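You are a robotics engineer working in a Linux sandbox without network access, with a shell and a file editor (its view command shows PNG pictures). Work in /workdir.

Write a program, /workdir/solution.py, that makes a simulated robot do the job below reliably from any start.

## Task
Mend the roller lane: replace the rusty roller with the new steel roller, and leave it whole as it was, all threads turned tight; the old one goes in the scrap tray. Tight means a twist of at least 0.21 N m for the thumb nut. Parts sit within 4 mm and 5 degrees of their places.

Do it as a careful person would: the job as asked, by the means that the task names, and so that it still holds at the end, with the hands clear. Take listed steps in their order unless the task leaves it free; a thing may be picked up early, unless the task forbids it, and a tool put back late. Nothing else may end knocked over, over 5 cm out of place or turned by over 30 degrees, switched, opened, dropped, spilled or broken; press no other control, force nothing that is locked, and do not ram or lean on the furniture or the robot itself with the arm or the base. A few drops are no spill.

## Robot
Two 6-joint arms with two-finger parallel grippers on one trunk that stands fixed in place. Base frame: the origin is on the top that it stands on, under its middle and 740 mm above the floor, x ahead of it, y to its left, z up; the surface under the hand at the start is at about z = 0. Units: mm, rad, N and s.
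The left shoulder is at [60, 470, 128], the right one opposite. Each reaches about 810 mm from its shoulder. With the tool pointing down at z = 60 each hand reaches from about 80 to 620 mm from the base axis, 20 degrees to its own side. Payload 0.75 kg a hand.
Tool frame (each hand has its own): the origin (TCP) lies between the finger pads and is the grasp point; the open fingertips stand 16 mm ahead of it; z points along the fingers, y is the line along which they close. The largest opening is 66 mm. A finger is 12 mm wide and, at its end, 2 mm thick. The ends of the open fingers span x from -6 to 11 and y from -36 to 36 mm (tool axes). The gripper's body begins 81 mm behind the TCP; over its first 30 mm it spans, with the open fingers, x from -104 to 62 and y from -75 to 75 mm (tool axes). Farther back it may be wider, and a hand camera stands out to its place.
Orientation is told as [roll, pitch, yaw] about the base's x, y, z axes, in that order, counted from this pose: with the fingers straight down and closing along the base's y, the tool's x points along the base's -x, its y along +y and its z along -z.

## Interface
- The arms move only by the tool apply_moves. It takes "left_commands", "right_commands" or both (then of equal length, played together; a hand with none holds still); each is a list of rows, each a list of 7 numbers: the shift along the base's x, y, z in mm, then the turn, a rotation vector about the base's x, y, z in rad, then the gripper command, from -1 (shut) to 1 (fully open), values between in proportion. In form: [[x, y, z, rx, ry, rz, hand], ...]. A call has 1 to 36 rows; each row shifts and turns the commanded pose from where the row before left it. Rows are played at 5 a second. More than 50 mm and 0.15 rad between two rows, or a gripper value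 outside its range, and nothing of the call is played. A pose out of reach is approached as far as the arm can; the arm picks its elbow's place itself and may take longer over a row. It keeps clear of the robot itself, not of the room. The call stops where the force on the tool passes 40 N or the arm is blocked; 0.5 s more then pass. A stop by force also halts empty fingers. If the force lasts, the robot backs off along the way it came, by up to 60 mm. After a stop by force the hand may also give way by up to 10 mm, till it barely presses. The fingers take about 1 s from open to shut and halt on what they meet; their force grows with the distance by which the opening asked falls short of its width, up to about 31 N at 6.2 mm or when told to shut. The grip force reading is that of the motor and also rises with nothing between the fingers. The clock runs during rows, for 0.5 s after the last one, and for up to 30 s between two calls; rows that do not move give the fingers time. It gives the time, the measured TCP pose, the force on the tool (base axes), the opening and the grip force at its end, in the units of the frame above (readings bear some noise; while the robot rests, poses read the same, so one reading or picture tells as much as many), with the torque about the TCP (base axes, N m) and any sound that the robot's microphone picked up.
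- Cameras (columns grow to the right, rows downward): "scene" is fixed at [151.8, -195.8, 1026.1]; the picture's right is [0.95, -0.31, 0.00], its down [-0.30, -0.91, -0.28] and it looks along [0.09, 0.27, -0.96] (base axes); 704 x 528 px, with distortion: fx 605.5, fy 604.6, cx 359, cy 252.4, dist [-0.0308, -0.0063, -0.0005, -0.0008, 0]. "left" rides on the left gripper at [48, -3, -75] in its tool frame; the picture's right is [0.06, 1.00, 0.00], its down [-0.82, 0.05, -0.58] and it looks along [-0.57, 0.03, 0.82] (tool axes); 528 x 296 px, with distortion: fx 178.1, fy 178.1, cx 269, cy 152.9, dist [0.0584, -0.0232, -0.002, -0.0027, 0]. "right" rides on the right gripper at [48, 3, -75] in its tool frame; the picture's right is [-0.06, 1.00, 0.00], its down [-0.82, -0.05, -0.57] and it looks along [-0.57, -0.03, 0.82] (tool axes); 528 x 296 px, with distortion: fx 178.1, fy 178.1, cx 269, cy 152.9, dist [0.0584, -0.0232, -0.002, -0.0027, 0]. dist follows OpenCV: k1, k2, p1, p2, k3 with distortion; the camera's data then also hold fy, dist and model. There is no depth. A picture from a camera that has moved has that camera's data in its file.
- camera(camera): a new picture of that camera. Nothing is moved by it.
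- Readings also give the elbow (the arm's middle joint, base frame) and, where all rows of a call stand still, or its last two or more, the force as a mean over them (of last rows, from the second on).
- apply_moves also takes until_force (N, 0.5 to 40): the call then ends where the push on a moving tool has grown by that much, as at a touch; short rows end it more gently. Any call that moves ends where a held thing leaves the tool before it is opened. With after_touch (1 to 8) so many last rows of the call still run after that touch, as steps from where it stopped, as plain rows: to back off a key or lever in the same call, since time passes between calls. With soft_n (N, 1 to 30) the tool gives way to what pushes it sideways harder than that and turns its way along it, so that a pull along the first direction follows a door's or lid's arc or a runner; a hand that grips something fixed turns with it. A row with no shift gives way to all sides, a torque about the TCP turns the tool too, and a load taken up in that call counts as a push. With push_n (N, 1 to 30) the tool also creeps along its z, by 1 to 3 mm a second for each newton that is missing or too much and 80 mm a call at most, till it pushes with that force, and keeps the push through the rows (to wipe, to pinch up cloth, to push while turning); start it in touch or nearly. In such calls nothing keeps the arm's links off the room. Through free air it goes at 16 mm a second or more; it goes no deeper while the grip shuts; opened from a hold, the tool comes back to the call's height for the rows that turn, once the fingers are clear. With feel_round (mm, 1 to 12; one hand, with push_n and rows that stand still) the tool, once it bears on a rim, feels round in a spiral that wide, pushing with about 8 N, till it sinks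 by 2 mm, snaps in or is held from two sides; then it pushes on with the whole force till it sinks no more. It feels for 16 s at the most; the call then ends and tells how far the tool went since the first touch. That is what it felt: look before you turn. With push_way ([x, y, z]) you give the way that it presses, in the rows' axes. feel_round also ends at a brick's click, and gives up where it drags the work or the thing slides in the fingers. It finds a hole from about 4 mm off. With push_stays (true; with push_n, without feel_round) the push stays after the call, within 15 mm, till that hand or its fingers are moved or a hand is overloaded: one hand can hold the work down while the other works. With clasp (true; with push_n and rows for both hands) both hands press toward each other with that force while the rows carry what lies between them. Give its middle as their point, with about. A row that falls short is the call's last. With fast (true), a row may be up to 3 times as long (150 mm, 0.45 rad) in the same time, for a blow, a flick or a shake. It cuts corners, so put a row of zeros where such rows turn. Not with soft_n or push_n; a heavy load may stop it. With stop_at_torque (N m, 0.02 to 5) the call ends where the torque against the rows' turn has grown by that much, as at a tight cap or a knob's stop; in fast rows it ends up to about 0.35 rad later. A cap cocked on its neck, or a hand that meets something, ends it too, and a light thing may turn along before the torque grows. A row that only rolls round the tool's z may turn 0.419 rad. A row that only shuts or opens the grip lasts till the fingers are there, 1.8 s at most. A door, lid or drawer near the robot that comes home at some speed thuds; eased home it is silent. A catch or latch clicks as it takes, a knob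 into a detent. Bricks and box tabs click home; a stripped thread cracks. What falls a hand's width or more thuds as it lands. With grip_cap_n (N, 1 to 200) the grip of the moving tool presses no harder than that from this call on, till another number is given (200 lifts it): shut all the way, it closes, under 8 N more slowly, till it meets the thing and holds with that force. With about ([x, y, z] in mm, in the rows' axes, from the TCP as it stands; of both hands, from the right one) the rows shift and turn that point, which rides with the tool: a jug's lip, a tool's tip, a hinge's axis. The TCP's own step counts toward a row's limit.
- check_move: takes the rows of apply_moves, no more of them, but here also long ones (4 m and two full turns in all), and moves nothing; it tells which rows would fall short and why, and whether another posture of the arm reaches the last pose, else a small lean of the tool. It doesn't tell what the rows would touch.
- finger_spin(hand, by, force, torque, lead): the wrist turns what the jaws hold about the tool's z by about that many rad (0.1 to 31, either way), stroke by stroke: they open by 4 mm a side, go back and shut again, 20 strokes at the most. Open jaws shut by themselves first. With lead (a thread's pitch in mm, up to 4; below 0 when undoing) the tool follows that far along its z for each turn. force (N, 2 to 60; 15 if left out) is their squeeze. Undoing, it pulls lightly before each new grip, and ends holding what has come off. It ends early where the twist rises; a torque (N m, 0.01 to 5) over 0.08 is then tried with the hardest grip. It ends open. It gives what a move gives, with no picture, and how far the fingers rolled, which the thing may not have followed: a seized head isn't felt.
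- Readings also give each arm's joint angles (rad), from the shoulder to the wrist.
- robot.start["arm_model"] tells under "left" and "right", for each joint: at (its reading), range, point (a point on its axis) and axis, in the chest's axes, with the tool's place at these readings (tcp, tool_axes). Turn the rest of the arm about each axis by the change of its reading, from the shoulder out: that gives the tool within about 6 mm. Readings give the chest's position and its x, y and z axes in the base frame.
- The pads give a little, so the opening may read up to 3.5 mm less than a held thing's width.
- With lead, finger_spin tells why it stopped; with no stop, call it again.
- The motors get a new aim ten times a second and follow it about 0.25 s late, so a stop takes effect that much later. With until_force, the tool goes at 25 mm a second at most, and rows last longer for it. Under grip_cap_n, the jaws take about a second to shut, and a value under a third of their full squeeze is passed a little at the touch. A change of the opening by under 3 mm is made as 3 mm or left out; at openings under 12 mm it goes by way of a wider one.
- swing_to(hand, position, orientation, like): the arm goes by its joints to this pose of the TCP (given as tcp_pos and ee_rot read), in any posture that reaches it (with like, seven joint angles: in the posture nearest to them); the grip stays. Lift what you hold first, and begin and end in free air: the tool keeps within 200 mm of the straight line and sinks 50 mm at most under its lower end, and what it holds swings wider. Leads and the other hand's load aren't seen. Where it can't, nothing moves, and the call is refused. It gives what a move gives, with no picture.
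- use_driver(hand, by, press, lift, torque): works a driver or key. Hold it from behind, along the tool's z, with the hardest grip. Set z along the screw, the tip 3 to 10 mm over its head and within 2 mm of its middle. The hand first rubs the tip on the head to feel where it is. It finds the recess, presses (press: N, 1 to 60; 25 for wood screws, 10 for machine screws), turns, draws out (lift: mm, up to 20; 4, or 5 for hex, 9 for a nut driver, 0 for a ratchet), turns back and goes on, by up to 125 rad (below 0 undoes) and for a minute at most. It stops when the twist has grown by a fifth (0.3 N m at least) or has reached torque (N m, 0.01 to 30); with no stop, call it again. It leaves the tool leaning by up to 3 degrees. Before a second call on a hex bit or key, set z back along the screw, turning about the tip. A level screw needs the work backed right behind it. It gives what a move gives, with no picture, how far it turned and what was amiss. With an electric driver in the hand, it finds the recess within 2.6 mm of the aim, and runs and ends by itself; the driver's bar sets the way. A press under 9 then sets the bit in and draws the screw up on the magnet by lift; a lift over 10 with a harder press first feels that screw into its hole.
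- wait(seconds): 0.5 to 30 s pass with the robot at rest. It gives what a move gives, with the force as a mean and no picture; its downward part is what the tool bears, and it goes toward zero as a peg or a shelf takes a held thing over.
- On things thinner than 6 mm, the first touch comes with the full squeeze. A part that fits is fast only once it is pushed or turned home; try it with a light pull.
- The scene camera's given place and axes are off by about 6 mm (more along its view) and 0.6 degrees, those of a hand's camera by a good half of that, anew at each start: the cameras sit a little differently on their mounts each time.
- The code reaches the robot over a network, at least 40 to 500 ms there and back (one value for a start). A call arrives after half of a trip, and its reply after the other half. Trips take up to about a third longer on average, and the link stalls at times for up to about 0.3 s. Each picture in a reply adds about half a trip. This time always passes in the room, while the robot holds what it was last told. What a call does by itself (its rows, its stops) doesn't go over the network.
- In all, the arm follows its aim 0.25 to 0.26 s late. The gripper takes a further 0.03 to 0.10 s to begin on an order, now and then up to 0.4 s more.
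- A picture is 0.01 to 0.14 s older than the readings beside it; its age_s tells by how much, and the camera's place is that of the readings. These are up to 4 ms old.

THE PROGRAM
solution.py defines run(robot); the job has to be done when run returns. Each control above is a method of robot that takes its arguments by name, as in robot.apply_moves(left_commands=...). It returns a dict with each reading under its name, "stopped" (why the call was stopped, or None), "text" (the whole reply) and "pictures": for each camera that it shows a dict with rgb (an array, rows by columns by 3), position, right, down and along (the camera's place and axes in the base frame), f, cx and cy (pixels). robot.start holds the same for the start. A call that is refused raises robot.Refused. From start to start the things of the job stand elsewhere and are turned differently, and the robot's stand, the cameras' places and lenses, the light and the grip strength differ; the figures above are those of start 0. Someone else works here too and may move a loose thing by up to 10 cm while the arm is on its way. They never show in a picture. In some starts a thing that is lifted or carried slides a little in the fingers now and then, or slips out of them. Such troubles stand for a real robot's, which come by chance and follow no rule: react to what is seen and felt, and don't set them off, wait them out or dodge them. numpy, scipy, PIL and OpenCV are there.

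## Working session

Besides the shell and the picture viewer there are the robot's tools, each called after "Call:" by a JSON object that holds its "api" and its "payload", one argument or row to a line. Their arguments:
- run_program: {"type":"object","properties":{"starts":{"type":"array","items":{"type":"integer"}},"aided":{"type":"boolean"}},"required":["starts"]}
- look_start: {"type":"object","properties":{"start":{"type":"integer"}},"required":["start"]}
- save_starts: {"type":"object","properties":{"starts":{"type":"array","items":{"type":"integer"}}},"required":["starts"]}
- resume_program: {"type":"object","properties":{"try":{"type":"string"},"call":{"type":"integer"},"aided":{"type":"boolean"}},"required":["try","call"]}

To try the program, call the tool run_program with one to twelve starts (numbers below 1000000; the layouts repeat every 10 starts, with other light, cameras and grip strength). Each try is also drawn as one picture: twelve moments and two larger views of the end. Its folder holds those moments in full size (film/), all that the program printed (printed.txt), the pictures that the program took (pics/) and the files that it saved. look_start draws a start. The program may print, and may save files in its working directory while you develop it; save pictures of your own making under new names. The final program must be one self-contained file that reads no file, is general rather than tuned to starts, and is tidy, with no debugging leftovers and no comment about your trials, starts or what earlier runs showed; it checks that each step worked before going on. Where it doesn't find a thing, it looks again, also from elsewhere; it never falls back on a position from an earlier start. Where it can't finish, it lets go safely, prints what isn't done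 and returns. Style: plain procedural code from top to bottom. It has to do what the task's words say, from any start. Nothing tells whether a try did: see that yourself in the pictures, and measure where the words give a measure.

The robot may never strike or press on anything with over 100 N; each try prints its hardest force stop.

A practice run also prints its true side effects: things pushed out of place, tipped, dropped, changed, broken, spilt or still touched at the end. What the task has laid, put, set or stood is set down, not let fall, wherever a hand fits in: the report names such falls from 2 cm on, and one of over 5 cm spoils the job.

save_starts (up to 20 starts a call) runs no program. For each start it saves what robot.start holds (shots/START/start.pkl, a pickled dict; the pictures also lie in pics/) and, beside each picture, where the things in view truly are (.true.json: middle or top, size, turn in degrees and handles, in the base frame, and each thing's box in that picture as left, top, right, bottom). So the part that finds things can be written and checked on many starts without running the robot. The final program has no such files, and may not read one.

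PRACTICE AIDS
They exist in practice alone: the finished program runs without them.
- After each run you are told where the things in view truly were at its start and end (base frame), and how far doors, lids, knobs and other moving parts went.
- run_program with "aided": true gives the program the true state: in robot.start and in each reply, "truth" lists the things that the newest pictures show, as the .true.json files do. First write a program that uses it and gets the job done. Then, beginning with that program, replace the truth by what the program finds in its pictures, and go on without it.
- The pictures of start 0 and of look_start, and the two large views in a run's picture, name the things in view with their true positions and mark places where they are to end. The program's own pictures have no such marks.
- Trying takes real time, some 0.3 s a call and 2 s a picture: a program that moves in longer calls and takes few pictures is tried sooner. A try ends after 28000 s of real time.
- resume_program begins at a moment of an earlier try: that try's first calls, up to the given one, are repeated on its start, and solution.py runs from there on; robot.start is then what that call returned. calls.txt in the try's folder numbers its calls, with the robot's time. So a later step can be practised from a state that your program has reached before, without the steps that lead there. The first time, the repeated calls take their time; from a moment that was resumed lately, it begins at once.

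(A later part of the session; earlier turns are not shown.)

```bash
cd /workdir && cat src/g_parts.py src/h_nut.py src/y_run.py dev/x6.py dev/devtail.py dev/mk.sh
```

```text
# ---------------------------------------------------------------- handling parts

def tool_pose(part, at, twist):
    """The tool's pose when it holds a part that is at this pose."""
    return at @ twist @ part["hold"] @ POINT_DOWN


def twist_for(arm, part, at):
    """How to turn the grip about a part's axes of symmetry so that the arm reaches it. None if it cannot."""
    out = at[:2, 3] - arm["shoulder"]
    outward = wrap(np.arctan2(out[1], out[0]) - yaw_of(at))
    yaws = {"nut": [outward], "bar": [0.0, np.pi], "roller": sorted([0.0, np.pi], key=lambda yaw: abs(wrap(yaw - outward)))}
    for lean in np.array([0, 6, -6, 12, -12] if part["kind"] == "roller" else [0]) * DEG:
        for yaw in yaws[part["kind"]]:
            twist = flat(0, 0, 0, yaw) @ pose(turn=(lean, 0, 0))
            T = tool_pose(part, at, twist)
            postures = [posture(arm, T), posture(arm, backed(T, CRUISE + 10))]
            if all(q is not None and abs(q[5]) < 2.7 for q in postures):
                return twist
    return None


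def check_hold(room, arm, view):
    """Measures how the part sits in the fingers."""
    part, eye = arm["held"], inv(arm["mount"])
    behind = [(thing["body"], inv(view["T"]) @ thing["at"]) for thing in lying_about(room)]
    spread = {"nut": [2, 0.7, 2, 0.02, 0.05, 1e-4], "roller": [3, 0.7, 2, 1e-4, 0.07, 0.012], "bar": [3, 0.7, 3, 0.017, 0.07, 0.012]}
    pivot = eye @ pose(arm["in_hand"][:3, 3])
    result = fit(view, part["body"], eye @ arm["in_hand"], pivot, spread[part["kind"]], behind)
    if result["share"] > part["share"]:
        arm["in_hand"] = arm["mount"] @ result["T"]
    return result["share"] > part["share"]


def look(room, arm, thing):
    """Corrects the arm and the hold from a picture of a thing. Returns whether the thing is where it should be."""
    view = take_view(arm)
    if arm["held"]:
        check_hold(room, arm, view)
    if thing["place"] is not None or thing["kind"] == "lane":
        return locate(arm, view, room["lane"], (0.5, 0, 0.002))
    return locate(arm, view, thing, (3, 0, 0.02))


def find_again(room, arm, thing):
    """Finds a thing that is not where it was."""
    thing = room["lane"] if thing["place"] is not None else thing
    if not inspect(room, arm, thing):
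        hunt(room, thing, thing["half"][2] * (thing["kind"] != "lane"), yaw_of(thing["at"]))


def approach(room, arm, part):
    """Brings the open fingers round a part, looking at it on the way. Returns the tool's pose for the grip."""
    for _ in range(4):
        twist = twist_for(arm, part, position(room, part))
        if twist is None:
            raise Trouble(f"the {part['name']} is out of the {arm['hand']} arm's reach")
        travel(room, arm, backed(tool_pose(part, position(room, part), twist), CRUISE))
        set_grip(arm, part["width"] + part["gap"])
        seen = look(room, arm, part)
        for height in (35, 0):
            if seen:
                goal = tool_pose(part, position(room, part), twist) @ pose((0, 0, -height))
                line(arm, goal, 12)
                seen = look(room, arm, part)
                settle(arm, tool_pose(part, position(room, part), twist) @ pose((0, 0, -height)))
        if seen:
            return tool_pose(part, position(room, part), twist)
        find_again(room, arm, part)
    raise Trouble(f"the {part['name']} cannot be seen from close by")


def grip(room, arm, part):
    """Shuts the fingers on a part, checks its width, and notes how it sits in them."""
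    if not -5 < set_grip(arm, 0) - part["width"] < 2.5:
        set_grip(arm, part["width"] + part["gap"])
        raise Trouble(f"the fingers did not get the {part['name']}")
    arm["in_hand"] = inv(where(arm)) @ position(room, part)
    arm["in_hand"][1, 3] = 0
    if part["kind"] != "bar":
        arm["in_hand"][:3, :3] = inv(part["hold"] @ POINT_DOWN)[:3, :3]


def lift(room, arm, part):
    """Draws a gripped part up and out of wherever it sits."""
    part["at"], part["place"], arm["held"] = position(room, part), None, part
    rebuild(room)
    line(arm, where(arm) @ pose((0, 0, -12)), 4)
    line(arm, backed(where(arm), CRUISE), 7)
    check_hold(room, arm, take_view(arm))


def pick_up(room, arm, part):
    approach(room, arm, part)
    grip(room, arm, part)
    lift(room, arm, part)


def let_go(room, arm):
    """Opens the fingers round the part, which stays where it is."""
    part = arm["held"]
    ease(arm)
    part["at"], arm["held"] = levelled(where(arm) @ arm["in_hand"]), None
    set_grip(arm, part["width"] + part["gap"])


def held_at(arm, at, twist):
    """The tool's pose that brings the part in its fingers to a pose."""
    return at @ twist @ inv(arm["in_hand"])


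def set_down(room, arm, at):
    """Sets the part down, by touch, on a level surface."""
    part = arm["held"]
    twist = twist_for(arm, part, at)
    travel(room, arm, backed(held_at(arm, at, twist), CRUISE))
    check_hold(room, arm, take_view(arm))
    goal = held_at(arm, at, twist)
    line(arm, raised(goal, 30), 12)
    if lower(arm, raised(goal, -12), 3.0) > 12 + 9:
        room["bare"] &= ~covered([dict(part, at=at)], 10)
        raise Trouble(f"something is in the way of the {part['name']}")
    let_go(room, arm)
    part["at"][2, 3] = at[2, 3]
    line(arm, where(arm) @ pose((0, 0, -35)), 7)
    if not look(room, arm, part):
        find_again(room, arm, part)


def seat(room, arm, depth):
    """Lowers the part into its home in the lane till it is this far above it. Feels round if it meets a rim."""
    part, lane = arm["held"], room["lane"]
    entry = (SIDE_TOP if part["kind"] == "roller" else STUD_TOP) - (part["home"][2, 3] - part["half"][2])
    for shift in [(0, 0), (0, 0), (1.5, 0), (-1.5, 0), (0, 1.5), (0, -1.5), (3, 0), (-3, 0)]:
        twist = twist_for(arm, part, lane["at"] @ part["home"])
        goal = held_at(arm, lane["at"] @ part["home"], twist)
        if norm(gap(goal, where(arm))[:2]) > 12:
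            travel(room, arm, backed(goal, max(CRUISE, goal[2, 3] + entry + 20)))
            if not look(room, arm, lane):
                find_again(room, arm, lane)
                continue
        line(arm, raised(held_at(arm, lane["at"] @ part["home"], twist), entry + 7), 8)
        look(room, arm, lane)
        goal = held_at(arm, lane["at"] @ pose(shift + (0,)) @ part["home"], twist)
        settle(arm, raised(goal, entry + 3.5))
        trim(arm, goal)
        if lower(arm, raised(goal, entry - 4.5), 2.0, stiff_wrist=True) < 1.5 and lower(arm, raised(goal, -4)) < depth + 6.5:
            return
        line(arm, raised(goal, entry + 10), 5, free=False)
    raise Trouble(f"the {part['name']} does not go into its place")


def offset_seen(room, arm, part, play):
    """How far a part in the lane is from its place, in the lane's axes, or None if it does not show there."""
    view, lane = take_view(arm), room["lane"]
    place, part["place"] = part["place"], None
    rebuild(room)
    rest_of_lane, part["place"] = lane["body"], place
    rebuild(room)
    if not locate(arm, view, lane, (0.5, 0, 0.002)):
        return None
    T = inv(view["T"]) @ lane["at"]
    result = fit(view, part["body"], T @ place, T @ pose(place[:3, 3]), [play, play, 4, 0.01, 0.01, 0.01], [(rest_of_lane, T)])
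    return result["x"] if result["share"] > part["share"] else None


def put_in_lane(room, arm):
    part = arm["held"]
    seat(room, arm, 0.0)
    let_go(room, arm)
    part["place"] = part["home"]
    rebuild(room)
    line(arm, where(arm) @ pose((0, 0, -40)), 7)
    offset = offset_seen(room, arm, part, 2.0)
    if offset is None or norm(offset[:3]) > 3.5:
        raise Trouble(f"the {part['name']} does not sit in its place")


# ---------------------------------------------------------------- the thumb nuts

STROKE = 2.7
THREAD = 8.0


def set_nut_height(room, nut, height):
    nut["place"] = raised(nut["home"], np.clip(height, 0, THREAD))
    rebuild(room)


def nut_height(nut):
    """How far a nut on its stud is above its seat."""
    return nut["place"][2, 3] - nut["home"][2, 3]


def regrip(room, arm, nut, angle):
    """Opens the fingers, turns the wrist to an angle clear of the rail, looks at the nut and grips it anew."""
    ease(arm)
    set_grip(arm, nut["width"] + nut["gap"])
    line(arm, raised(where(arm), 7))
    roll(arm, angle - wrist(arm))
    offset = offset_seen(room, arm, nut, 0.3)
    if offset is None:
        raise Trouble(f"the {nut['name']} is not on its stud")
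    set_nut_height(room, nut, nut_height(nut) + offset[2])
    at = position(room, nut)
    goal = tool_pose(nut, at, flat(0, 0, 0, yaw_of(where(arm) @ POINT_DOWN) - yaw_of(at)))
    settle(arm, goal)
    trim(arm, goal, 0.8)
    grip(room, arm, nut)


def turn_nut(room, arm, nut, angle, step, **options):
    """Turns the gripped nut till the wrist is at an angle. Returns why it stopped short, or None."""
    before = wrist(arm)
    stopped = roll(arm, angle - before, step, **options)
    set_nut_height(room, nut, nut_height(nut) + PITCH * (wrist(arm) - before) / (2 * np.pi))
    return stopped


def comes_off(arm):
    """Pulls lightly. A free nut rises with the hand."""
    start = where(arm)
    line(arm, raised(start, 3), 1.5, free=False)
    if where(arm)[2, 3] - start[2, 3] > 1.5:
        line(arm, raised(start, 6), 1.5, free=False)
    if where(arm)[2, 3] - start[2, 3] > 3.8:
        return True
    line(arm, start, free=False)
    return False


def unscrew(room, arm, nut):
    learn_command(arm)
    approach(room, arm, nut)
    for _ in range(14):
        regrip(room, arm, nut, -STROKE)
        if turn_nut(room, arm, nut, STROKE, 0.4):
            raise Trouble(f"the {nut['name']} does not turn")
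        if nut_height(nut) == THREAD and comes_off(arm):
            return lift(room, arm, nut)
    raise Trouble(f"the {nut['name']} does not come off")


def start_nut(room, arm, nut):
    learn_command(arm)
    pick_up(room, arm, nut)
    seat(room, arm, THREAD)
    arm["held"] = None
    set_nut_height(room, nut, THREAD)
    turn_nut(room, arm, nut, -STROKE, 0.2)


def run_down(room, arm, nut):
    for _ in range(14):
        regrip(room, arm, nut, STROKE)
        if turn_nut(room, arm, nut, -STROKE, 0.3 if nut_height(nut) > 2.2 else 0.1, stop_at_torque=0.12):
            return
    raise Trouble(f"the {nut['name']} does not come down")


# ---------------------------------------------------------------- the job

def lay_aside(room, part):
    """Takes a nut or a bar off the lane and sets it down on the bench."""
    arm = room["worker"]
    spot = free_spot(room, part, [arm])
    if part["kind"] == "nut":
        unscrew(room, arm, part)
    else:
        pick_up(room, arm, part)
    set_down(room, arm, spot)


def take_roller(room, arm, roller):
    """Gets a roller into this arm's fingers. What it cannot reach, the other arm brings to the bench between them."""
    other = room["arms"][arm is room["arms"][0]]
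    if twist_for(arm, roller, position(room, roller)) is None or (roller["place"] is not None and arm is not room["worker"]):
        spot = free_spot(room, roller, [other, arm])
        rest(room, arm)
        pick_up(room, other, roller)
        set_down(room, other, spot)
    rest(room, other)
    if roller["place"] is None:
        find_again(room, arm, roller)
    pick_up(room, arm, roller)


def scrap(room, roller):
    tray = room["tray"]
    arm = nearest_arm(room, tray["at"])
    take_roller(room, arm, roller)
    find_again(room, arm, tray)
    set_down(room, arm, tray["at"] @ flat(0, 0, 2.5))


def fit_roller(room, roller):
    take_roller(room, room["worker"], roller)
    put_in_lane(room, room["worker"])


def fit_bar(room, bar):
    pick_up(room, room["worker"], bar)
    put_in_lane(room, room["worker"])
def run(robot):
    robot=_Robot(robot); room=make_room(robot)
    try:
        survey(room); checkpoint(room,'survey')
        for stack in room['stacks']:
            for part in stack:
                lay_aside(room,part); checkpoint(room,part['name'])
        scrap(room,room['rusty']); checkpoint(room,'scrap')
        fit_roller(room,room['spare']); checkpoint(room,'spare')
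        arm=room['worker']
        for stack in room['stacks']:
            for part in stack[:0:-1]:
                fit_bar(room,part); checkpoint(room,part['name'])
        nut=room['stacks'][0][0]
        start_nut(room,arm,nut); checkpoint(room,'started')
        run_down(room,arm,nut); checkpoint(room,'down')
    except Trouble as e: print(e)


# ======== development logging
import pickle as _pk, os as _os, time as _time, functools as _ft, base64 as _b64, zlib as _zl
_LOG=open('log.txt','w'); _N={'views':0,'calls':0,'depth':0,'t':0,'truth':None}
np.set_printoptions(suppress=True,precision=2,linewidth=200)
def log(*a):
    _LOG.write('  '*_N['depth']+' '.join(str(np.round(x,2)) if isinstance(x,(float,np.floating)) else str(x) for x in a)+'\n'); _LOG.flush()
def vec(T): return np.r_[T[:3,3],turn_of(T)/DEG]
def xyzw(T): return None if T is None else np.round(np.r_[T[:3,3],yaw_of(T)/DEG],1)
def dg(a,b): return gap(a,b)*[1,1,1,1/DEG,1/DEG,1/DEG]
def keep(tag,view,**k):
    d={a:b for a,b in view.items() if a not in('maps','rgb')}; d['rgb']=view['rgb'].astype(np.uint8); d.update(k); d['tag']=f"{_N['views']} {tag}"
    with open('views.pkl','ab') as f: _pk.dump(d,f)
    view['n']=_N['views']; _N['views']+=1; return view['n']
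def brief(arm):
    r=arm['reply']; h=arm['hand']
    return f"F={r[h+'_force']} T={r[h+'_ft_torque']} o={r[h+'_opening']} g={r[h+'_gripper_force']}"+(f" STOP={r['stopped']}" if r['stopped'] else '')
class _Robot:
    def __init__(s,r): s._r=r; s.start=r.start; s.Refused=r.Refused
    def __getattr__(s,n):
        f=getattr(s._r,n)
        def g(**k):
            _N['calls']+=1; r=f(**k); _N['t']=r.get('t',_N['t'])
            if 'truth' in r: _N['truth']=r['truth']
            for l in r['text'].split('\n'):
                if 'sound' in l or 'heard' in l: log('SOUND',l)
            if r.get('stopped'): log('STOPPED',r['stopped'])
            return r
        return g
def _strip(room):
    arms=[{k:v for k,v in a.items() if k not in('robot','reply')} for a in room['arms']]
    out={k:v for k,v in room.items() if k not in('robot','arms','worker')}
    out['arms']=arms; out['worker']=[a is room.get('worker') for a in room['arms']]
    return out
def checkpoint(room,tag):
    class P(_pk.Pickler):
        def persistent_id(s,o):
            if isinstance(o,dict) and 'solids' in o: return ('body',_pk.dumps(o['solids']))
    with open(f"state_{_N['calls']}.pkl",'wb') as f: P(f).dump(_strip(room))
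    log('CHECKPOINT',_N['calls'],tag,'t',_N['t'],'cpu',round(_time.process_time()))
def restore(robot,state,calls):
    import io
    class U(_pk.Unpickler):
        def persistent_load(s,p): return make_body(_pk.loads(p[1]))
    room=U(io.BytesIO(_zl.decompress(_b64.b85decode(state)))).load(); _N['calls']=calls
    room['robot']=robot; r=robot.wait(seconds=0.5)
    for a in room['arms']: a['robot']=robot; note(a,r)
    room['worker']=room['arms'][room['worker'].index(True)]
    return room
def _name(a):
    if isinstance(a,dict): return a.get('name') or a.get('hand')
    if isinstance(a,np.ndarray) and a.shape==(4,4): return str(xyzw(a))
    if isinstance(a,(int,float)): return str(round(a,2))
def _trace(name):
    f=globals()[name]
    def g(*a,**k):
        log(name,*[n for n in map(_name,a) if n],f"[c{_N['calls']}]"); _N['depth']+=1
        try: r=f(*a,**k)
        except Trouble as e: _N['depth']-=1; log('TROUBLE',name,e); raise
        _N['depth']-=1
        if r is not None and name not in('approach',): log(' ->',xyzw(r) if isinstance(r,np.ndarray) and r.shape==(4,4) else r)
        return r
    globals()[name]=g
_FITS=[]
_fit=fit
def fit(view,body,T0,pivot,spread,others=(),reaches=(10,6,4,3)):
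    r=_fit(view,body,T0,pivot,spread,others,reaches); _FITS[:]=[r]
    with open('fits.pkl','ab') as f: _pk.dump((view.get('n'),body['solids'],T0,pivot,spread,[(b['solids'],T) for b,T in others],reaches,r),f)
    return r
_tv=take_view
def take_view(arm):
    v=_tv(arm); keep(arm['hand'],v,tool=where(arm),mount=arm['mount'],truth=_N['truth']); return v
_sv=scene_view
def scene_view(room):
    v=_sv(room); keep('scene',v); return v
_loc=locate
def locate(arm,view,thing,doubt,guess=None):
    b=where(arm); a=thing['at']; ok=_loc(arm,view,thing,doubt,guess); r=_FITS[0]
    log(f"v{view.get('n')} locate {thing['name']} {'ok' if ok else 'FAILED'} {r['share']:.2f}/{r['count']} at {xyzw(b@POINT_DOWN)} corr",np.round(dg(where(arm),b),1),'thing',np.round(dg(thing['at'],a)[[0,1,2,5]],1))
    return ok
_ch=check_hold
def check_hold(room,arm,view):
    ok=_ch(room,arm,view); r=_FITS[0]
    log(f"v{view.get('n')} hold {'ok' if ok else 'FAILED'} {r['share']:.2f}/{r['count']}",np.round(dg(arm['in_hand'],inv(arm['held']['hold']@POINT_DOWN)),1)); return ok
_se=search
def search(view,thing,near,radius,turns,taken=()):
    t=_time.process_time(); r=_se(view,thing,near,radius,turns,taken); log(f"v{view.get('n')} search {thing['name']}",xyzw(r[0]),r[1],'was',xyzw(near),f'{_time.process_time()-t:.1f}s'); return r
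_low=lower
def lower(arm,goal,*a,**k):
    global line
    L=line; tr=[]
    def l2(arm,*b,**c):
        L(arm,*b,**c); d=gap(where(arm),goal); tr.append(f"{d[2]:.1f}({d[0]:.1f},{d[1]:.1f}):{reading(arm,'force')[2]:.0f}")
    line=l2
    try: r=_low(arm,goal,*a,**k)
    finally: line=L; log('lower',' '.join(tr))
    return r
_roll=roll
def roll(arm,angle,*a,**k):
    b=where(arm); w=wrist(arm); r=_roll(arm,angle,*a,**k)
    log('roll',angle,'got',wrist(arm)-w,'shift',np.round(gap(where(arm),b)[:3],1),'tilt',np.round((where(arm)[:2,2]-b[:2,2])/DEG,1),brief(arm),k or ''); return r
_sg=set_grip
def set_grip(arm,o,**k):
    g=arm['grip']; r=_sg(arm,o,**k)
    if g!=arm['grip'] and o<15: log('grip',o,brief(arm))
    return r
_set=settle
def settle(arm,goal,*a,**k):
    c=_N['calls']; _set(arm,goal,*a,**k); log('settle',_N['calls']-c,np.round(dg(goal,where(arm)),1))
for _n in ('survey find_lane hunt inspect find_again approach pick_up lift set_down seat put_in_lane offset_seen free_spot unscrew comes_off screw_on tighten run_down carry recover').split():
    if _n in globals(): _trace(_n)
def true_things(robot,name):
    return [(t['centre'],t['yaw'],t['tilt']) for t in robot.camera(camera='scene').get('truth',[]) if t['name']==name and 'centre' in t]
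#!/bin/bash
# mk.sh runfile [state.pkl]
cd /workdir; (cat src/[a-y]*.py dev/devtail.py; [ -n "$2" ] && python3 dev/embed.py $2; cat $1) > solution.py; python3 -m py_compile solution.py
```

```bash
cd /workdir && cat dev/v.py && cat runs/015_start7/log.txt | cut -c1-220 | tail -90
```

```text
import sys,pickle,json,time,glob,os
sys.path.insert(0,'/workdir')
for f in sorted(glob.glob('/workdir/src/[a-y]*.py')): exec(compile(open(f).read(),f,'exec'))
np.set_printoptions(suppress=True,precision=2,linewidth=170)
def overlay(view,things,sc=2.5,crop=None,text='',gamma=0.8,reach=3,others=()):
    im=(255*(view['rgb'][:,:,::-1]/255)**gamma).astype(np.uint8)
    im=cv2.resize(im,None,fx=sc,fy=sc,interpolation=cv2.INTER_CUBIC)
    for i,(b,T) in enumerate(things):
        pts,px,n,a,c=expected_edges(view,b,T,[t for j,t in enumerate(things) if j!=i]+list(others))
        if len(px)==0: continue
        off,ok=find_edges(view,px,n,a,c,reach)
        for p,nn,o,k in zip(px,n,off,ok):
            q=tuple(((p+0.5)*sc*16-8).astype(int))
            cv2.circle(im,q,18,(0,255,0) if k and abs(o)<1 else ((255,255,0) if k else (255,0,255)),-1,cv2.LINE_AA,4)
    if crop: im=im[int(crop[1]*sc):int(crop[3]*sc),int(crop[0]*sc):int(crop[2]*sc)].copy()
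    cv2.putText(im,text,(4,im.shape[0]-6),0,0.5,(255,255,255),1)
    return im
def sheet(ims,cols,out='/workdir/dev/z.png'):
    H=max(i.shape[0] for i in ims);W=max(i.shape[1] for i in ims)
    ims=[cv2.copyMakeBorder(i,0,H-i.shape[0],0,W-i.shape[1],cv2.BORDER_CONSTANT) for i in ims]
    while len(ims)%cols: ims.append(np.zeros_like(ims[0]))
    cv2.imwrite(out,np.vstack([np.hstack(ims[k:k+cols]) for k in range(0,len(ims),cols)]))
def start(s): return pickle.load(open(f'/workdir/shots/{s}/start.pkl','rb'))
def truth(s):
    T={}
    for c in ['scene','left','right']:
        for t in json.load(open(f'/workdir/shots/{s}/pics/000_{c}.true.json'))['things']:
            if 'centre' in t: T[(t['name'],tuple(t['centre']))]=t
    return list(T.values())
def true_lane(s):
    T=truth(s); t=[t for t in T if t['name']=='roller lane frame'][0]
    n=np.array([t['centre'] for t in T if t['name']=='steel roller' and t['centre'][2]>40]); n=n[np.argsort(-n[:,1])]
    d=n[-1]-n[0]
    return flat(*t['centre'][:2],0,np.arctan2(d[1],d[0]))
def vec(T): return np.r_[T[:3,3],turn_of(T)/DEG]
def tool(r,h='left'):
    T=np.eye(4); T[:3,:3]=Rotation.from_euler('xyz',r[h+'_ee_rot']).as_matrix()@np.diag([-1.,1,-1]); T[:3,3]=r[h+'_tcp_pos']; return T
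def views(run):
    out=[]
    if not os.path.exists(run): run=sorted(glob.glob(f'/workdir/runs/{run}*'))[-1]
    with open(run+'/views.pkl','rb') as f:
        while True:
            try: out.append(pickle.load(f))
            except EOFError: break
    return out
def live(d):
    d=dict(d); d['rgb']=d['rgb'].astype(np.float32); d['maps']=colour_maps(d['rgb']); return d
def plain(d,sc=1.0,crop=None,gamma=0.8,text=None):
    im=(255*(d['rgb'][:,:,::-1]/255)**gamma).astype(np.uint8)
    if crop: im=im[crop[1]:crop[3],crop[0]:crop[2]]
    im=cv2.resize(im,None,fx=sc,fy=sc,interpolation=cv2.INTER_CUBIC)
    cv2.putText(im,text or d.get('tag',''),(4,im.shape[0]-6),0,0.5,(255,255,255),1); return im

def lane_state(gone=0,rusty=3):
    solids=frame_solids()
    for k,x in enumerate(SLOTS): solids+=placed(roller_solids(RUST if k==rusty else STEEL),flat(x,0,AXLE_Z,np.pi/2))
    for y in (-SIDE_Y,SIDE_Y):
        if y<0 or gone<3: solids+=placed(bar_solids(12,GREY),flat(0,y,56))
        if y<0 or gone<2: solids+=placed(bar_solids(26,YELLOW),flat(0,y,75))
        if y<0 or gone<1: solids+=placed(nut_solids(),flat(0,y,96))
    return make_body(solids)

def fits(run):
    out=[]
    if not os.path.exists(run): run=sorted(glob.glob(f'/workdir/runs/{run}*'))[-1]
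    with open(run+'/fits.pkl','rb') as f:
        while True:
            try: out.append(pickle.load(f))
            except EOFError: break
    return out
def show_fit(run,n,k=-1,sc=1.6,crop=None,V=None,F=None):
    V=V or views(run); F=[f for f in (F or fits(run)) if f[0]==n]
    v=live(V[n])
    if not F: return plain(v,sc,crop)
    _,sol,T0,piv,spread,others,reaches,r=F[k]
    return overlay(v,[(make_body(sol),r['T'])],sc,crop,f"{n} {r['share']:.2f}/{r['count']}",others=[(make_body(s),T) for s,T in others])
  roll -5.38 got -5.37 shift [ 0.  -0.9  1.5] tilt [ 0.2 -0.2] F=[1.5, -2.1, -2.9] T=[0.06, -0.01, 0.05] o=42.6 g=0.0 
  offset_seen left far thumb nut 0.3 [c78]
    v21 locate lane ok 0.82/713 at [317.5 198.5 115.5 158.6] corr [-0.1 -0.   0.  -0.  -0.   0. ] thing [0.1 0.  0.  0. ]
   -> [ 0.09 -0.07 -0.32  0.    0.    0.  ]
  settle 2 [-0.7 -0.8 -0.6 -0.   0.2  0.5]
  grip 0 F=[-0.3, -1.0, 2.9] T=[0.11, -0.01, -0.11] o=29.1 g=30.8
  roll 5.39 got 5.39 shift [-0.1 -0.2  0.9] tilt [ 0.1 -0. ] F=[-0.3, 0.0, 5.4] T=[0.22, -0.16, -0.16] o=29.1 g=31.5 
  roll -5.4 got -5.4 shift [-0.7 -1.4  2.9] tilt [ 0.1 -0.3] F=[-1.3, 0.8, -3.3] T=[-0.08, -0.07, 0.06] o=42.2 g=0.0 
  offset_seen left far thumb nut 0.3 [c88]
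    v22 locate lane ok 0.81/690 at [315.4 199.6 116.6 158.3] corr [ 0.2  0.   0.1  0.  -0.  -0. ] thing [-0.1  0.   0.   0. ]
   -> [ 0.1  -0.04  0.03  0.    0.    0.  ]
  settle 2 [-0.2 -0.7  0.   0.   0.  -0. ]
  grip 0 F=[1.2, -0.3, 4.7] T=[0.1, 0.1, -0.07] o=30.1 g=31.1
  roll 5.39 got 5.38 shift [-0.1 -0.   0.9] tilt [ 0.1 -0.1] F=[3.2, -1.7, 7.2] T=[0.2, -0.02, -0.08] o=29.9 g=30.6 
  roll -5.39 got -5.38 shift [ 1.2 -1.   1.8] tilt [ 0.4 -0.3] F=[0.8, -1.4, -1.6] T=[0.09, 0.1, 0.08] o=41.9 g=0.1 
  offset_seen left far thumb nut 0.3 [c97]
    v23 locate lane ok 0.82/712 at [315.7 201.  116.5 158.6] corr [-0.2  0.1 -0.1 -0.   0.1 -0.3] thing [ 0.1 -0.1  0.   0.1]
   -> [ 0.14 -0.06  0.35  0.    0.    0.  ]
  settle 2 [-1.  -0.6  0.6 -0.1  0.1 -0.2]
  grip 0 F=[-4.5, 3.7, 1.0] T=[-0.02, -0.04, 0.09] o=30.1 g=31.5
  roll 5.39 got 5.37 shift [-0.3  0.   0.6] tilt [-0.1 -0.1] F=[-6.2, 5.3, 1.3] T=[-0.17, -0.17, -0.03] o=30.1 g=30.6 
  roll -5.37 got -5.35 shift [ 0.8 -0.1  3.3] tilt [ 0.4 -0.3] F=[1.7, -1.5, -2.3] T=[0.01, -0.01, 0.05] o=41.9 g=0.0 
  offset_seen left far thumb nut 0.3 [c107]
    v24 locate lane ok 0.86/749 at [317.3 200.9 119.2 159.1] corr [ 0.1 -0.   0.2 -0.  -0.1  0. ] thing [-0.  0.  0.  0.]
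   -> [ 0.13 -0.04 -0.17  0.   -0.    0.  ]
  settle 2 [ 0.5  0.2 -0.2 -0.1  0.3  0. ]
  grip 0 F=[7.0, -5.2, 2.5] T=[0.14, 0.15, -0.03] o=29.4 g=31.7
  roll 5.37 got 5.36 shift [ 0.1 -0.   0.7] tilt [0.1 0.1] F=[4.2, -2.0, 2.5] T=[0.19, 0.03, -0.18] o=29.3 g=31.0 
  roll -5.39 got -5.38 shift [ 0.9 -2.   2.3] tilt [ 0.3 -0.4] F=[5.0, -3.1, -1.6] T=[0.02, 0.19, 0.06] o=42.2 g=0.2 
  offset_seen left far thumb nut 0.3 [c116]
    v25 locate lane ok 0.83/714 at [316.  200.9 119.  157.9] corr [ 0.2 -0.1  0.3 -0.  -0.1  0.2] thing [-0.1  0.   0.  -0. ]
   -> [ 0.09 -0.04 -0.18  0.    0.    0.  ]
  settle 2 [-0.1  0.   0.7 -0.1 -0.2  0.2]
  grip 0 F=[1.6, -3.3, 4.7] T=[0.18, 0.03, -0.07] o=29.4 g=31.6
  roll 5.4 got 5.39 shift [0.4 0.4 0.1] tilt [ 0.2 -0.1] F=[4.3, -5.2, 5.2] T=[0.19, -0.01, -0.14] o=29.4 g=31.2 
  roll -5.38 got -5.37 shift [ 1.  -0.3  2.4] tilt [ 0.3 -0.1] F=[1.3, -2.4, -1.5] T=[0.16, 0.04, 0.03] o=42.4 g=0.0 
  offset_seen left far thumb nut 0.3 [c125]
    v26 locate lane ok 0.81/704 at [317.6 203.4 118.1 159. ] corr [-0.2 -0.2 -0.2  0.  -0.1  0. ] thing [0.1 0.1 0.  0. ]
   -> [ 0.03 -0.02 -0.75 -0.    0.    0.  ]
  settle 1 [-0.3  1.3 -0.9  0.3  0.2  0.7]
  grip 0 F=[-2.8, 2.7, -0.2] T=[-0.09, -0.26, 0.09] o=30.1 g=31.2
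  roll 5.38 got 5.37 shift [ 0.3 -0.2  0.1] tilt [ 0. -0.] F=[2.7, -2.3, 3.3] T=[0.12, 0.01, -0.17] o=30.1 g=31.1 
  comes_off left [c130]
   -> False
  roll -5.39 got -5.38 shift [ 0.7 -0.7  3.2] tilt [ 0.5 -0.4] F=[1.5, -1.1, -1.3] T=[0.1, 0.07, 0.08] o=41.9 g=0.1 
  offset_seen left far thumb nut 0.3 [c137]
    v27 locate lane ok 0.82/725 at [315.7 202.  121.8 158. ] corr [ 0.3 -0.1  0.1 -0.1  0.1  0.2] thing [-0.1  0.1  0.  -0. ]
   -> [ 0.08 -0.08 -0.34  0.    0.    0.  ]
  settle 2 [-0.6  0.3  0.1  0.2 -0.1  0. ]
  grip 0 F=[2.2, -3.2, 5.6] T=[0.2, 0.04, -0.1] o=30.1 g=31.0
  roll 5.4 got 5.39 shift [ 0.1 -0.2 -0. ] tilt [ 0.  -0.1] F=[-1.2, 0.0, 4.2] T=[0.09, -0.03, -0.15] o=30.1 g=30.7 
  comes_off left [c142]
   -> False
  roll -5.37 got -5.36 shift [ 3.3 -1.5  3.6] tilt [ 0.6 -0.3] F=[3.6, -4.7, -1.6] T=[0.0, 0.09, 0.06] o=41.9 g=0.1 
  offset_seen left far thumb nut 0.3 [c148]
    v28 locate lane ok 0.82/714 at [321.1 200.6 120.8 159.9] corr [-0.5  0.5 -0.1  0.1 -0.1 -0.2] thing [ 0.2 -0.2  0.   0. ]
   -> [ 0.05 -0.03 -0.87  0.    0.    0.  ]
  settle 1 [-0.1 -0.7 -0.7  0.2 -0.1  0.7]
  grip 0 F=[3.6, -3.9, 0.5] T=[0.05, -0.04, -0.03] o=29.4 g=31.4
  roll 5.37 got 5.36 shift [-0.9  0.1  0.3] tilt [0.1 0.1] F=[1.6, -0.6, 0.5] T=[-0.09, -0.14, -0.12] o=29.4 g=30.8 
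  comes_off left [c155]
   -> False
  roll -5.4 got -5.38 shift [ 0.2 -0.4  3.2] tilt [ 0.2 -0.2] F=[-0.4, -0.5, -3.5] T=[0.02, 0.07, 0.09] o=42.4 g=0.0 
  offset_seen left far thumb nut 0.3 [c161]
    v29 locate lane ok 0.84/744 at [316.3 201.7 123.2 158.7] corr [ 0.2 -0.2  0.1  0.   0.1 -0.1] thing [-0.1  0.1  0.   0. ]
   -> [ 0.1  -0.04 -0.29  0.    0.    0.  ]
  settle 2 [ 0.2 -0.8  1.2 -0.1 -0.3  0.3]
  grip 0 F=[-4.9, 3.4, -0.7] T=[0.12, 0.1, -0.08] o=29.3 g=31.1
  roll 5.39 got 5.38 shift [-0.  -0.5  0. ] tilt [-0.2 -0.1] F=[-3.7, 3.4, 0.2] T=[0.01, 0.11, -0.05] o=29.3 g=31.0 
  comes_off left [c167]
   -> False
  roll -5.4 got -5.38 shift [ 0.7 -0.6  3.6] tilt [ 0.3 -0.1] F=[1.6, 0.3, -2.7] T=[0.04, 0.1, 0.09] o=42.2 g=0.1 
  offset_seen left far thumb nut 0.3 [c174]
    v30 locate lane ok 0.83/737 at [318.2 200.2 121.1 159.3] corr [ 0.3  0.2 -0.1 -0.1 -0.1  0.2] thing [-0.1 -0.1  0.  -0. ]
   -> [ 0.1  -0.01 -0.84  0.    0.    0.  ]
  settle 2 [ 0.9 -0.6  0.2 -0.1 -0.2  0.4]
  grip 0 F=[-2.1, 2.8, 2.3] T=[-0.01, -0.03, -0.05] o=30.1 g=31.0
  roll 5.38 got 5.37 shift [ 0.5  0.6 -0. ] tilt [0.2 0.2] F=[-2.6, 3.5, 3.8] T=[-0.08, -0.17, -0.13] o=30.1 g=30.9 
  comes_off left [c180]
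   -> False
  roll -5.4 got -5.39 shift [ 0.  -1.1  1.9] tilt [-0.  -0.2] F=[0.3, -0.4, -3.3] T=[0.04, 0.09, 0.09] o=41.9 g=0.0 
  offset_seen left far thumb nut 0.3 [c187]
    v31 locate lane ok 0.82/720 at [317.  201.2 119.6 157.8] corr [-0.3 -0.   0.1  0.   0.1 -0.1] thing [0.1 0.  0.  0. ]
   -> [ 0.12 -0.03 -0.78  0.    0.    0.  ]
  settle 3 [ 0.9 -1.   0.5 -0.3 -0.2  0.1]
  grip 0 F=[-1.3, 1.5, -0.2] T=[0.08, 0.16, 0.1] o=29.9 g=31.2
  roll 5.41 got 5.4 shift [0.4 0.2 0.2] tilt [0.2 0.1] F=[-3.0, 3.7, -0.3] T=[-0.12, -0.02, -0.07] o=29.9 g=31.1 
  comes_off left [c196]
   -> False
TROUBLE unscrew the far thumb nut does not come off
```

```bash
cd /workdir && ls runs/015_start7 && sed -n 125,142p runs/015_start7/calls.txt | cut -c1-400; grep -n -A1 "comes_off" runs/015_start0/log.txt runs/015_start9/log.txt | cut -c1-150
```

```text
calls.txt
film
film.png
fits.pkl
log.txt
pics
printed.txt
solution.py
state_34.pkl
views.pkl
125 238.5 s apply_moves
126 238.8 s camera
127 240.1 s apply_moves
128 241.1 s apply_moves
129 242.5 s apply_moves
130 246.1 s apply_moves
131 247.5 s apply_moves
132 248.8 s apply_moves
133 249.8 s apply_moves
134 250.8 s apply_moves
135 252.2 s apply_moves
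136 253.2 s apply_moves
137 256.9 s apply_moves
138 257.1 s camera
139 258.4 s apply_moves
140 259.4 s apply_moves
141 260.6 s apply_moves
142 264.2 s apply_moves
runs/015_start0/log.txt:98:  comes_off left [c124]
runs/015_start0/log.txt-99-   -> False
--
runs/015_start0/log.txt:107:  comes_off left [c136]
runs/015_start0/log.txt-108-   -> False
--
runs/015_start0/log.txt:116:  comes_off left [c148]
runs/015_start0/log.txt-117-   -> True
--
runs/015_start0/log.txt:224:  comes_off left [c331]
runs/015_start0/log.txt-225-   -> False
--
runs/015_start0/log.txt:233:  comes_off left [c342]
runs/015_start0/log.txt-234-   -> False
--
runs/015_start0/log.txt:242:  comes_off left [c357]
runs/015_start0/log.txt-243-   -> True
--
runs/015_start9/log.txt:109:  comes_off left [c143]
runs/015_start9/log.txt-110-   -> True
--
runs/015_start9/log.txt:224:  comes_off left [c335]
runs/015_start9/log.txt-225-   -> False
--
runs/015_start9/log.txt:233:  comes_off left [c346]
runs/015_start9/log.txt-234-   -> True
```

```bash
cd /workdir && grep -v "^  *roll\|^  *grip\|settle\|offset_seen\|^   -> \[" runs/015_start0/log.txt | cut -c1-200 | awk 'NR<60 || NR>150' | head -170
```

```text
survey [c0]
  find_lane [c0]
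    v0 search lane [189. 145.   0. -92.] 0.6 was [300. 100.   0. -90.] 1.2s
   -> 3
  inspect left lane 3 [c4]
    v1 search lane [197.8 145.8   0.  -93.4] 0.52 was [188.8 142.8   0.  -91.4] 0.7s
    v1 locate lane ok 0.75/613 at [163.3 145.5 195.7  -1.1] corr [-9.9 -6.2  1.6  0.3 -0.2  0.8] thing [ 0.5  0.4  0.  -0.1]
    v2 search lane [189.3 143.2   0.  -89.5] 0.42 was [189.3 143.2   0.  -91.5] 0.8s
    v2 locate lane ok 0.80/547 at [101.5 158.9 202.2 -11.1] corr [-0.3  0.   0.2 -0.  -0.1  0.1] thing [ 0.  -0.   0.  -0.1]
    v3 search lane [189.4 140.2   0.  -89.6] 0.52 was [189.4 143.2   0.  -91.6] 0.7s
    v3 locate lane ok 0.81/596 at [ 239.2  216.7  197.8 -126. ] corr [ 0.   0.8 -0.8 -0.1 -0.  -0.1] thing [-0.  -0.1  0.   0. ]
   -> True
  v4 locate lane ok 0.81/139 at [377.6 382.3 259.  -15.4] corr [-1.   0.5 -0.4  0.4  0.3  0.1] thing [ 0. -0.  0. -0.]
  v5 locate lane FAILED 0.00/0 at [372.3 582.9 261.4  20.1] corr [ 0.  0.  0. -0. -0.  0.] thing [0. 0. 0. 0.]
  v6 locate lane FAILED 0.00/0 at [247.9 740.4 258.8  55. ] corr [ 0.  0.  0.  0.  0. -0.] thing [0. 0. 0. 0.]
  hunt scrap tray 17.5 [c17]
    v7 search scrap tray [ 345.  -209.    17.5  -14. ] 0.97 was [300.  100.   17.5   0. ] 0.6s
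    inspect right scrap tray 3 [c19]
      v8 search scrap tray [ 351.  -191.    17.5  -16. ] 0.83 was [ 345.  -209.    17.5  -14. ] 0.1s
      v8 locate scrap tray ok 0.91/106 at [ 339.4 -236.1  196.5   75.6] corr [ -3.2 -10.8  -1.   -0.1  -0.4   1.7] thing [ 1.3  2.8  0.  -0.1]
      v9 search scrap tray [ 346.3 -200.2   17.5  -16.1] 0.77 was [ 346.3 -206.2   17.5  -14.1] 0.1s
      v9 locate scrap tray ok 0.91/94 at [ 360.  -297.2  200.4   99.7] corr [-0.9 -0.9 -0.3  0.1 -0.1  0. ] thing [ 0.1  0.1  0.  -0. ]
      v10 search scrap tray [ 352.3 -206.1   17.5  -16.2] 0.96 was [ 346.3 -206.1   17.5  -14.2] 0.1s
      v10 locate scrap tray ok 0.80/97 at [ 258.  -184.5  200.5  -14.3] corr [-1.5  1.2  0.7 -0.3 -0.5 -0. ] thing [ 0.2 -0.   0.  -0.2]
     -> True
  hunt new roller 30.0 [c25]
    v11 search new roller [346. -82.  30.   2.] 0.38 was [300. 100.  30.   0.] 1.1s
    inspect right new roller 1 [c27]
      v12 search new roller [350. -78.  30.   0.] 0.64 was [346. -82.  30.   2.] 0.2s
      v12 locate new roller ok 0.43/44 at [ 347.2 -109.7  194.3   91.9] corr [-2.7 -1.3 -0.7 -0.   0.1  0.6] thing [ 1.   0.9  0.  -0.8]
     -> True
CHECKPOINT 30 survey t 88.1 cpu 8
free_spot far thumb nut [c30]
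 -> [370.  140.    8.2   0. ]
unscrew left far thumb nut [c30]
  approach left far thumb nut [c31]
    v13 locate lane ok 0.67/359 at [276.  145.1 147.5 -57.2] corr [-0.1 -0.5 -0.1 -0.2 -0.2 -0.2] thing [0. 0. 0. 0.]
    v14 locate lane ok 0.70/412 at [274.9 141.5 143.4 -56.8] corr [-0.1 -0.3 -0.1 -0.  -0.1  0. ] thing [0.1 0.1 0.  0. ]
    v15 locate lane ok 0.62/368 at [273.8 140.2 109.5 -56.8] corr [ 0.1  0.  -0.3 -0.  -0.   0. ] thing [-0.  0.  0.  0.]
    v16 locate lane ok 0.80/638 at [272.4 140.5 111.  152. ] corr [ 0.   0.2  0.3 -0.2  0.1 -0.2] thing [ 0. -0.  0.  0.]
    v17 locate lane ok 0.77/599 at [274.3 142.6 112.8 151.1] corr [-0.   0.2 -0.   0.2 -0.   0.1] thing [ 0.  -0.1  0.  -0. ]
    v18 locate lane ok 0.78/602 at [275.5 139.7 114.9 151.4] corr [-0.1 -0.1 -0.  -0.   0.1  0. ] thing [0.1 0.  0.  0. ]
    v19 locate lane ok 0.80/644 at [274.1 141.  115.1 152. ] corr [ 0.1 -0.  -0.1  0.  -0.   0. ] thing [-0.1  0.   0.  -0. ]
    v20 locate lane ok 0.78/609 at [274.3 140.8 115.2 151.6] corr [-0.   0.   0.1 -0.   0.  -0.1] thing [ 0. -0.  0.  0.]
    v21 locate lane ok 0.80/638 at [275.1 140.9 115.2 152.5] corr [-0.1  0.  -0.  -0.1  0.  -0. ] thing [ 0.1 -0.   0.   0. ]
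    v22 locate lane ok 0.79/610 at [273.9 141.2 118.7 151.5] corr [ 0.1  0.  -0.3  0.1 -0.  -0. ] thing [-0.1 -0.   0.   0. ]
    v23 locate lane ok 0.79/607 at [276.  140.2 121.3 151.2] corr [-0.  -0.1  0.1 -0.1  0.1 -0. ] thing [0. 0. 0. 0.]
  comes_off left [c124]
   -> False
    v24 locate lane ok 0.77/618 at [275.9 142.  120.6 151.9] corr [-0.1 -0.1  0.3  0.1 -0.1  0. ] thing [0.1 0.1 0.  0. ]
  comes_off left [c136]
   -> False
    v25 locate lane ok 0.78/605 at [272.7 142.3 117.9 151.2] corr [ 0.2 -0.1 -0.2 -0.  -0.1  0.1] thing [-0.1  0.1  0.  -0. ]
  comes_off left [c148]
   -> True
  lift left far thumb nut [c150]
    v26 hold ok 0.82/63 [-0.1  0.1  0.6  0.1  0.8 -0. ]
set_down left [370.  140.    8.2   0. ] [c153]
  v27 hold ok 0.88/69 [-0.1  0.1  0.4  0.1  0.8  0. ]
pick_up left rusty roller [c454]
  approach left rusty roller [c454]
    v69 locate lane ok 0.72/470 at [195.4 116.9 155.2  -1.2] corr [ 0.4  0.6 -0.7 -0.   0.  -0. ] thing [-0.  -0.1  0.  -0. ]
    v70 locate lane ok 0.68/453 at [189.7 117.3  90.4  -2.1] corr [-0.1 -0.5 -0.1 -0.  -0.   0.1] thing [ 0.   0.1  0.  -0. ]
    v71 locate lane ok 0.81/356 at [190.8 115.5  53.4  -1.6] corr [-0.1  0.2 -0.   0.1  0.1  0. ] thing [ 0.  -0.1  0.  -0. ]
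  lift left rusty roller [c464]
    v72 hold ok 0.96/109 [-0.9  0.1 -0.8  0.   0.7  0.4]
set_down left [ 130. -130.   16.   40.] [c467]
  v73 hold ok 0.77/89 [-0.9  0.2 -0.4 -0.   0.5  0.4]
  lower 40.7(-0.3,1.1):0 40.4(-0.3,0.1):2 35.9(-0.3,0.4):2 32.3(-0.2,1.1):1 30.4(-0.1,0.7):2 27.3(0.1,1.3):1 24.0(0.1,1.0):2 21.6(0.1,1.0):2 17.7(0.1,1.6):1 15.5(0.1,1.6):2 13.4(0.2,1.6):2 11.9(0.6,1.
  v74 locate rusty roller ok 0.97/117 at [ 125.3 -120.5   50.  -140.4] corr [ 0.1 -0.4  1.1 -0.1 -0.1 -0.1] thing [-0.2  1.   0.   0. ]
find_again right rusty roller [c491]
  inspect right rusty roller [c491]
    v75 search rusty roller [ 130.6 -128.8   16.  -138.5] 0.63 was [ 130.6 -128.8   16.  -140.5] 0.3s
    v75 locate rusty roller ok 0.74/75 at [ 145.1 -149.2  196.4  128.9] corr [-0.   0.4  0.5  0.2  0.  -0.7] thing [0.  0.1 0.  1.2]
   -> True
pick_up right rusty roller [c494]
  approach right rusty roller [c494]
    v76 locate rusty roller ok 0.91/81 at [ 133.5 -129.4  150.4   41.1] corr [ 0.2  0.2  0.2  0.  -0.   0.1] thing [-0.5 -0.2  0.  -0.1]
    v77 locate rusty roller ok 0.99/119 at [ 130.1 -127.6   60.9   40.1] corr [-0.3  1.  -0.6 -0.1 -0.1  0.1] thing [ 0.8 -1.   0.  -0.2]
    v78 locate rusty roller ok 0.95/125 at [ 133.3 -130.2   25.9   40.9] corr [ 0.5  0.6 -0.3 -0.3  0.1  0. ] thing [ 0.1 -0.3  0.  -0.1]
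  lift right rusty roller [c504]
    v79 hold ok 0.97/105 [-0.7 -0.1 -0.2 -0.  -0.7  0.2]
find_again right scrap tray [c507]
  inspect right scrap tray [c507]
    v80 search scrap tray [ 343.6 -206.1   17.5  -16.3] 0.27 was [ 346.6 -206.1   17.5  -14.3] 0.1s
    v81 search scrap tray [ 445.6 -161.1   17.5   67.7] 0.03 was [ 346.6 -206.1   17.5  -14.3] 0.1s
    v82 search scrap tray [ 448.6  -83.1   17.5 -100.3] -0.03 was [ 346.6 -206.1   17.5  -14.3] 0.1s
    v83 search scrap tray [ 484.6 -302.1   17.5  -60.3] 0.02 was [ 346.6 -206.1   17.5  -14.3] 0.2s
   -> False
  hunt scrap tray 17.5 -0.25 [c515]
    v84 search scrap tray [ 345.  -209.    17.5  -16.3] 0.97 was [300.  100.   17.5 -14.3] 0.6s
    inspect right scrap tray 1 [c517]
      v85 search scrap tray [ 345.  -209.    17.5  -14.3] 0.27 was [ 345.  -209.    17.5  -16.3] 0.1s
      v86 search scrap tray [ 447.  -161.    17.5   65.7] 0.03 was [ 345.  -209.    17.5  -16.3] 0.1s
      v87 search scrap tray [ 453.   -89.    17.5 -102.3] -0.02 was [ 345.  -209.    17.5  -16.3] 0.1s
      v88 search scrap tray [ 483.  -302.    17.5  -62.3] 0.02 was [ 345.  -209.    17.5  -16.3] 0.1s
     -> False
    v89 search scrap tray [ 348.  -239.    17.5  -12.3] 0.58 was [300.  100.   17.5 -14.3] 0.5s
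    inspect right scrap tray 1 [c530]
      v90 search scrap tray [ 267.  -131.    17.5  -90.3] 0.2 was [ 348.  -239.    17.5  -12.3] 0.1s
      v91 search scrap tray [ 465.  -170.    17.5   53.7] -0.03 was [ 348.  -239.    17.5  -12.3] 0.1s
      v92 search scrap tray [ 354.  -179.    17.5   -6.3] 0.12 was [ 348.  -239.    17.5  -12.3] 0.1s
      v93 search scrap tray [ 312.  -149.    17.5   41.7] 0.01 was [ 348.  -239.    17.5  -12.3] 0.1s
     -> False
    v94 search scrap tray [324.   28.   17.5  55.7] -0.01 was [300.  100.   17.5 -14.3] 0.6s
    v95 search scrap tray [351.  -20.   17.5 -80.3] 0.01 was [300.  100.   17.5 -14.3] 0.6s
    v96 search scrap tray [312.  100.   17.5  31.7] -0.0 was [300.  100.   17.5 -14.3] 0.6s
    v97 search scrap tray [ 357.  -206.    17.5  -12.3] 0.92 was [300.  100.   17.5 -14.3] 0.6s
    inspect right scrap tray 1 [c547]
      v98 search scrap tray [ 279.  -128.    17.5  -98.3] 0.34 was [ 357.  -206.    17.5  -12.3] 0.1s
      v98 locate scrap tray ok 0.81/43 at [ 352.1 -228.2  198.3   77.6] corr [-0.1 -0.2  0.3  0.1  0.   0.1] thing [17.1  0.1  0.  -4.9]
     -> True
set_down right [ 296.1 -127.9   20.  -103.3] [c549]
  v99 hold ok 0.96/112 [-0.3 -0.  -0.3 -0.  -0.8  0.1]
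  lower 47.2(1.0,-0.9):-4 46.2(1.3,-0.9):8 46.2(1.3,-0.9):13
TROUBLE set_down something is in the way of the rusty roller
```

```bash
cd /workdir && grep -n "free_spot\|CHECKPOINT\|^ ->" runs/015_start9/log.txt | cut -c1-150; ls runs/015_start9/ runs/015_start0; cat dev/z.py dev/x7.py dev/embed.py
```

```text
36:CHECKPOINT 38 survey t 99.3 cpu 11
37:free_spot far thumb nut [c38]
38: -> [380.  130.    8.2   0. ]
117:CHECKPOINT 168 far thumb nut t 258.6 cpu 14
118:free_spot far guide rail [c168]
119: -> [320.  70.  13. -10.]
134:CHECKPOINT 204 far guide rail t 300.2 cpu 17
135:free_spot far keeper bar [c204]
136: -> [470. 640.   6. -40.]
151:CHECKPOINT 238 far keeper bar t 341.6 cpu 21
152:free_spot near thumb nut [c238]
153: -> [290.  180.    8.2   0. ]
241:CHECKPOINT 370 near thumb nut t 506.2 cpu 23
242:free_spot near guide rail [c370]
243: -> [540. 650.  13. -40.]
258:CHECKPOINT 403 near guide rail t 542.4 cpu 24
259:free_spot near keeper bar [c403]
260:TROUBLE free_spot there is no free place for the near keeper bar
runs/015_start0:
calls.txt
film
film.png
fits.pkl
log.txt
pics
printed.txt
solution.py
state_173.pkl
state_209.pkl
state_244.pkl
state_30.pkl
state_382.pkl
state_417.pkl
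state_454.pkl
views.pkl

runs/015_start9/:
calls.txt
film
film.png
fits.pkl
log.txt
pics
printed.txt
solution.py
state_168.pkl
state_204.pkl
state_238.pkl
state_370.pkl
state_38.pkl
state_403.pkl
views.pkl
exec(open('dev/v.py').read())
V=views('012_start9');F=fits('012_start9')
ims=[show_fit('',n,crop=(150,0,400,160),sc=3,V=V,F=F) for n in (14,15,16)]
V=views('012_start4');F=fits('012_start4')
ims+=[show_fit('',12,crop=(150,0,400,160),sc=3,V=V,F=F)]+[show_fit('',n,crop=(150,60,400,220),sc=3,V=V,F=F) for n in (25,51)]
sheet(ims,3)
def run(robot):
    robot=_Robot(robot); arm=make_arm(robot,'left'); rng=np.random.default_rng(0)
    def tests(G):
        for k in range(10):
            g=pose(rng.normal(size=3)*2)@G
            line(arm,raised(g,20)); line(arm,g); settle(arm,g); c=_N['calls']; trim(arm,g); log('trim',_N['calls']-c,dg(g,where(arm)))
            lower(arm,raised(g,-8))
    for G in (flat(478,343,130,-0.29+1.5)@POINT_DOWN,flat(200,250,130,-1.0)@POINT_DOWN):
        line(arm,raised(G,40),30); learn_command(arm); settle(arm,raised(G,40))
        w=wrist(arm); roll(arm,-2.7-w); roll(arm,5.4); roll(arm,-5.4); roll(arm,w-wrist(arm))
        tests(G)
import sys,base64,zlib,re
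print("_STATE=%r"%base64.b85encode(zlib.compress(open(sys.argv[1],'rb').read(),9)).decode())
print("_CALLS=%s"%re.search(r'state_(\d+)',sys.argv[1]).group(1))
```

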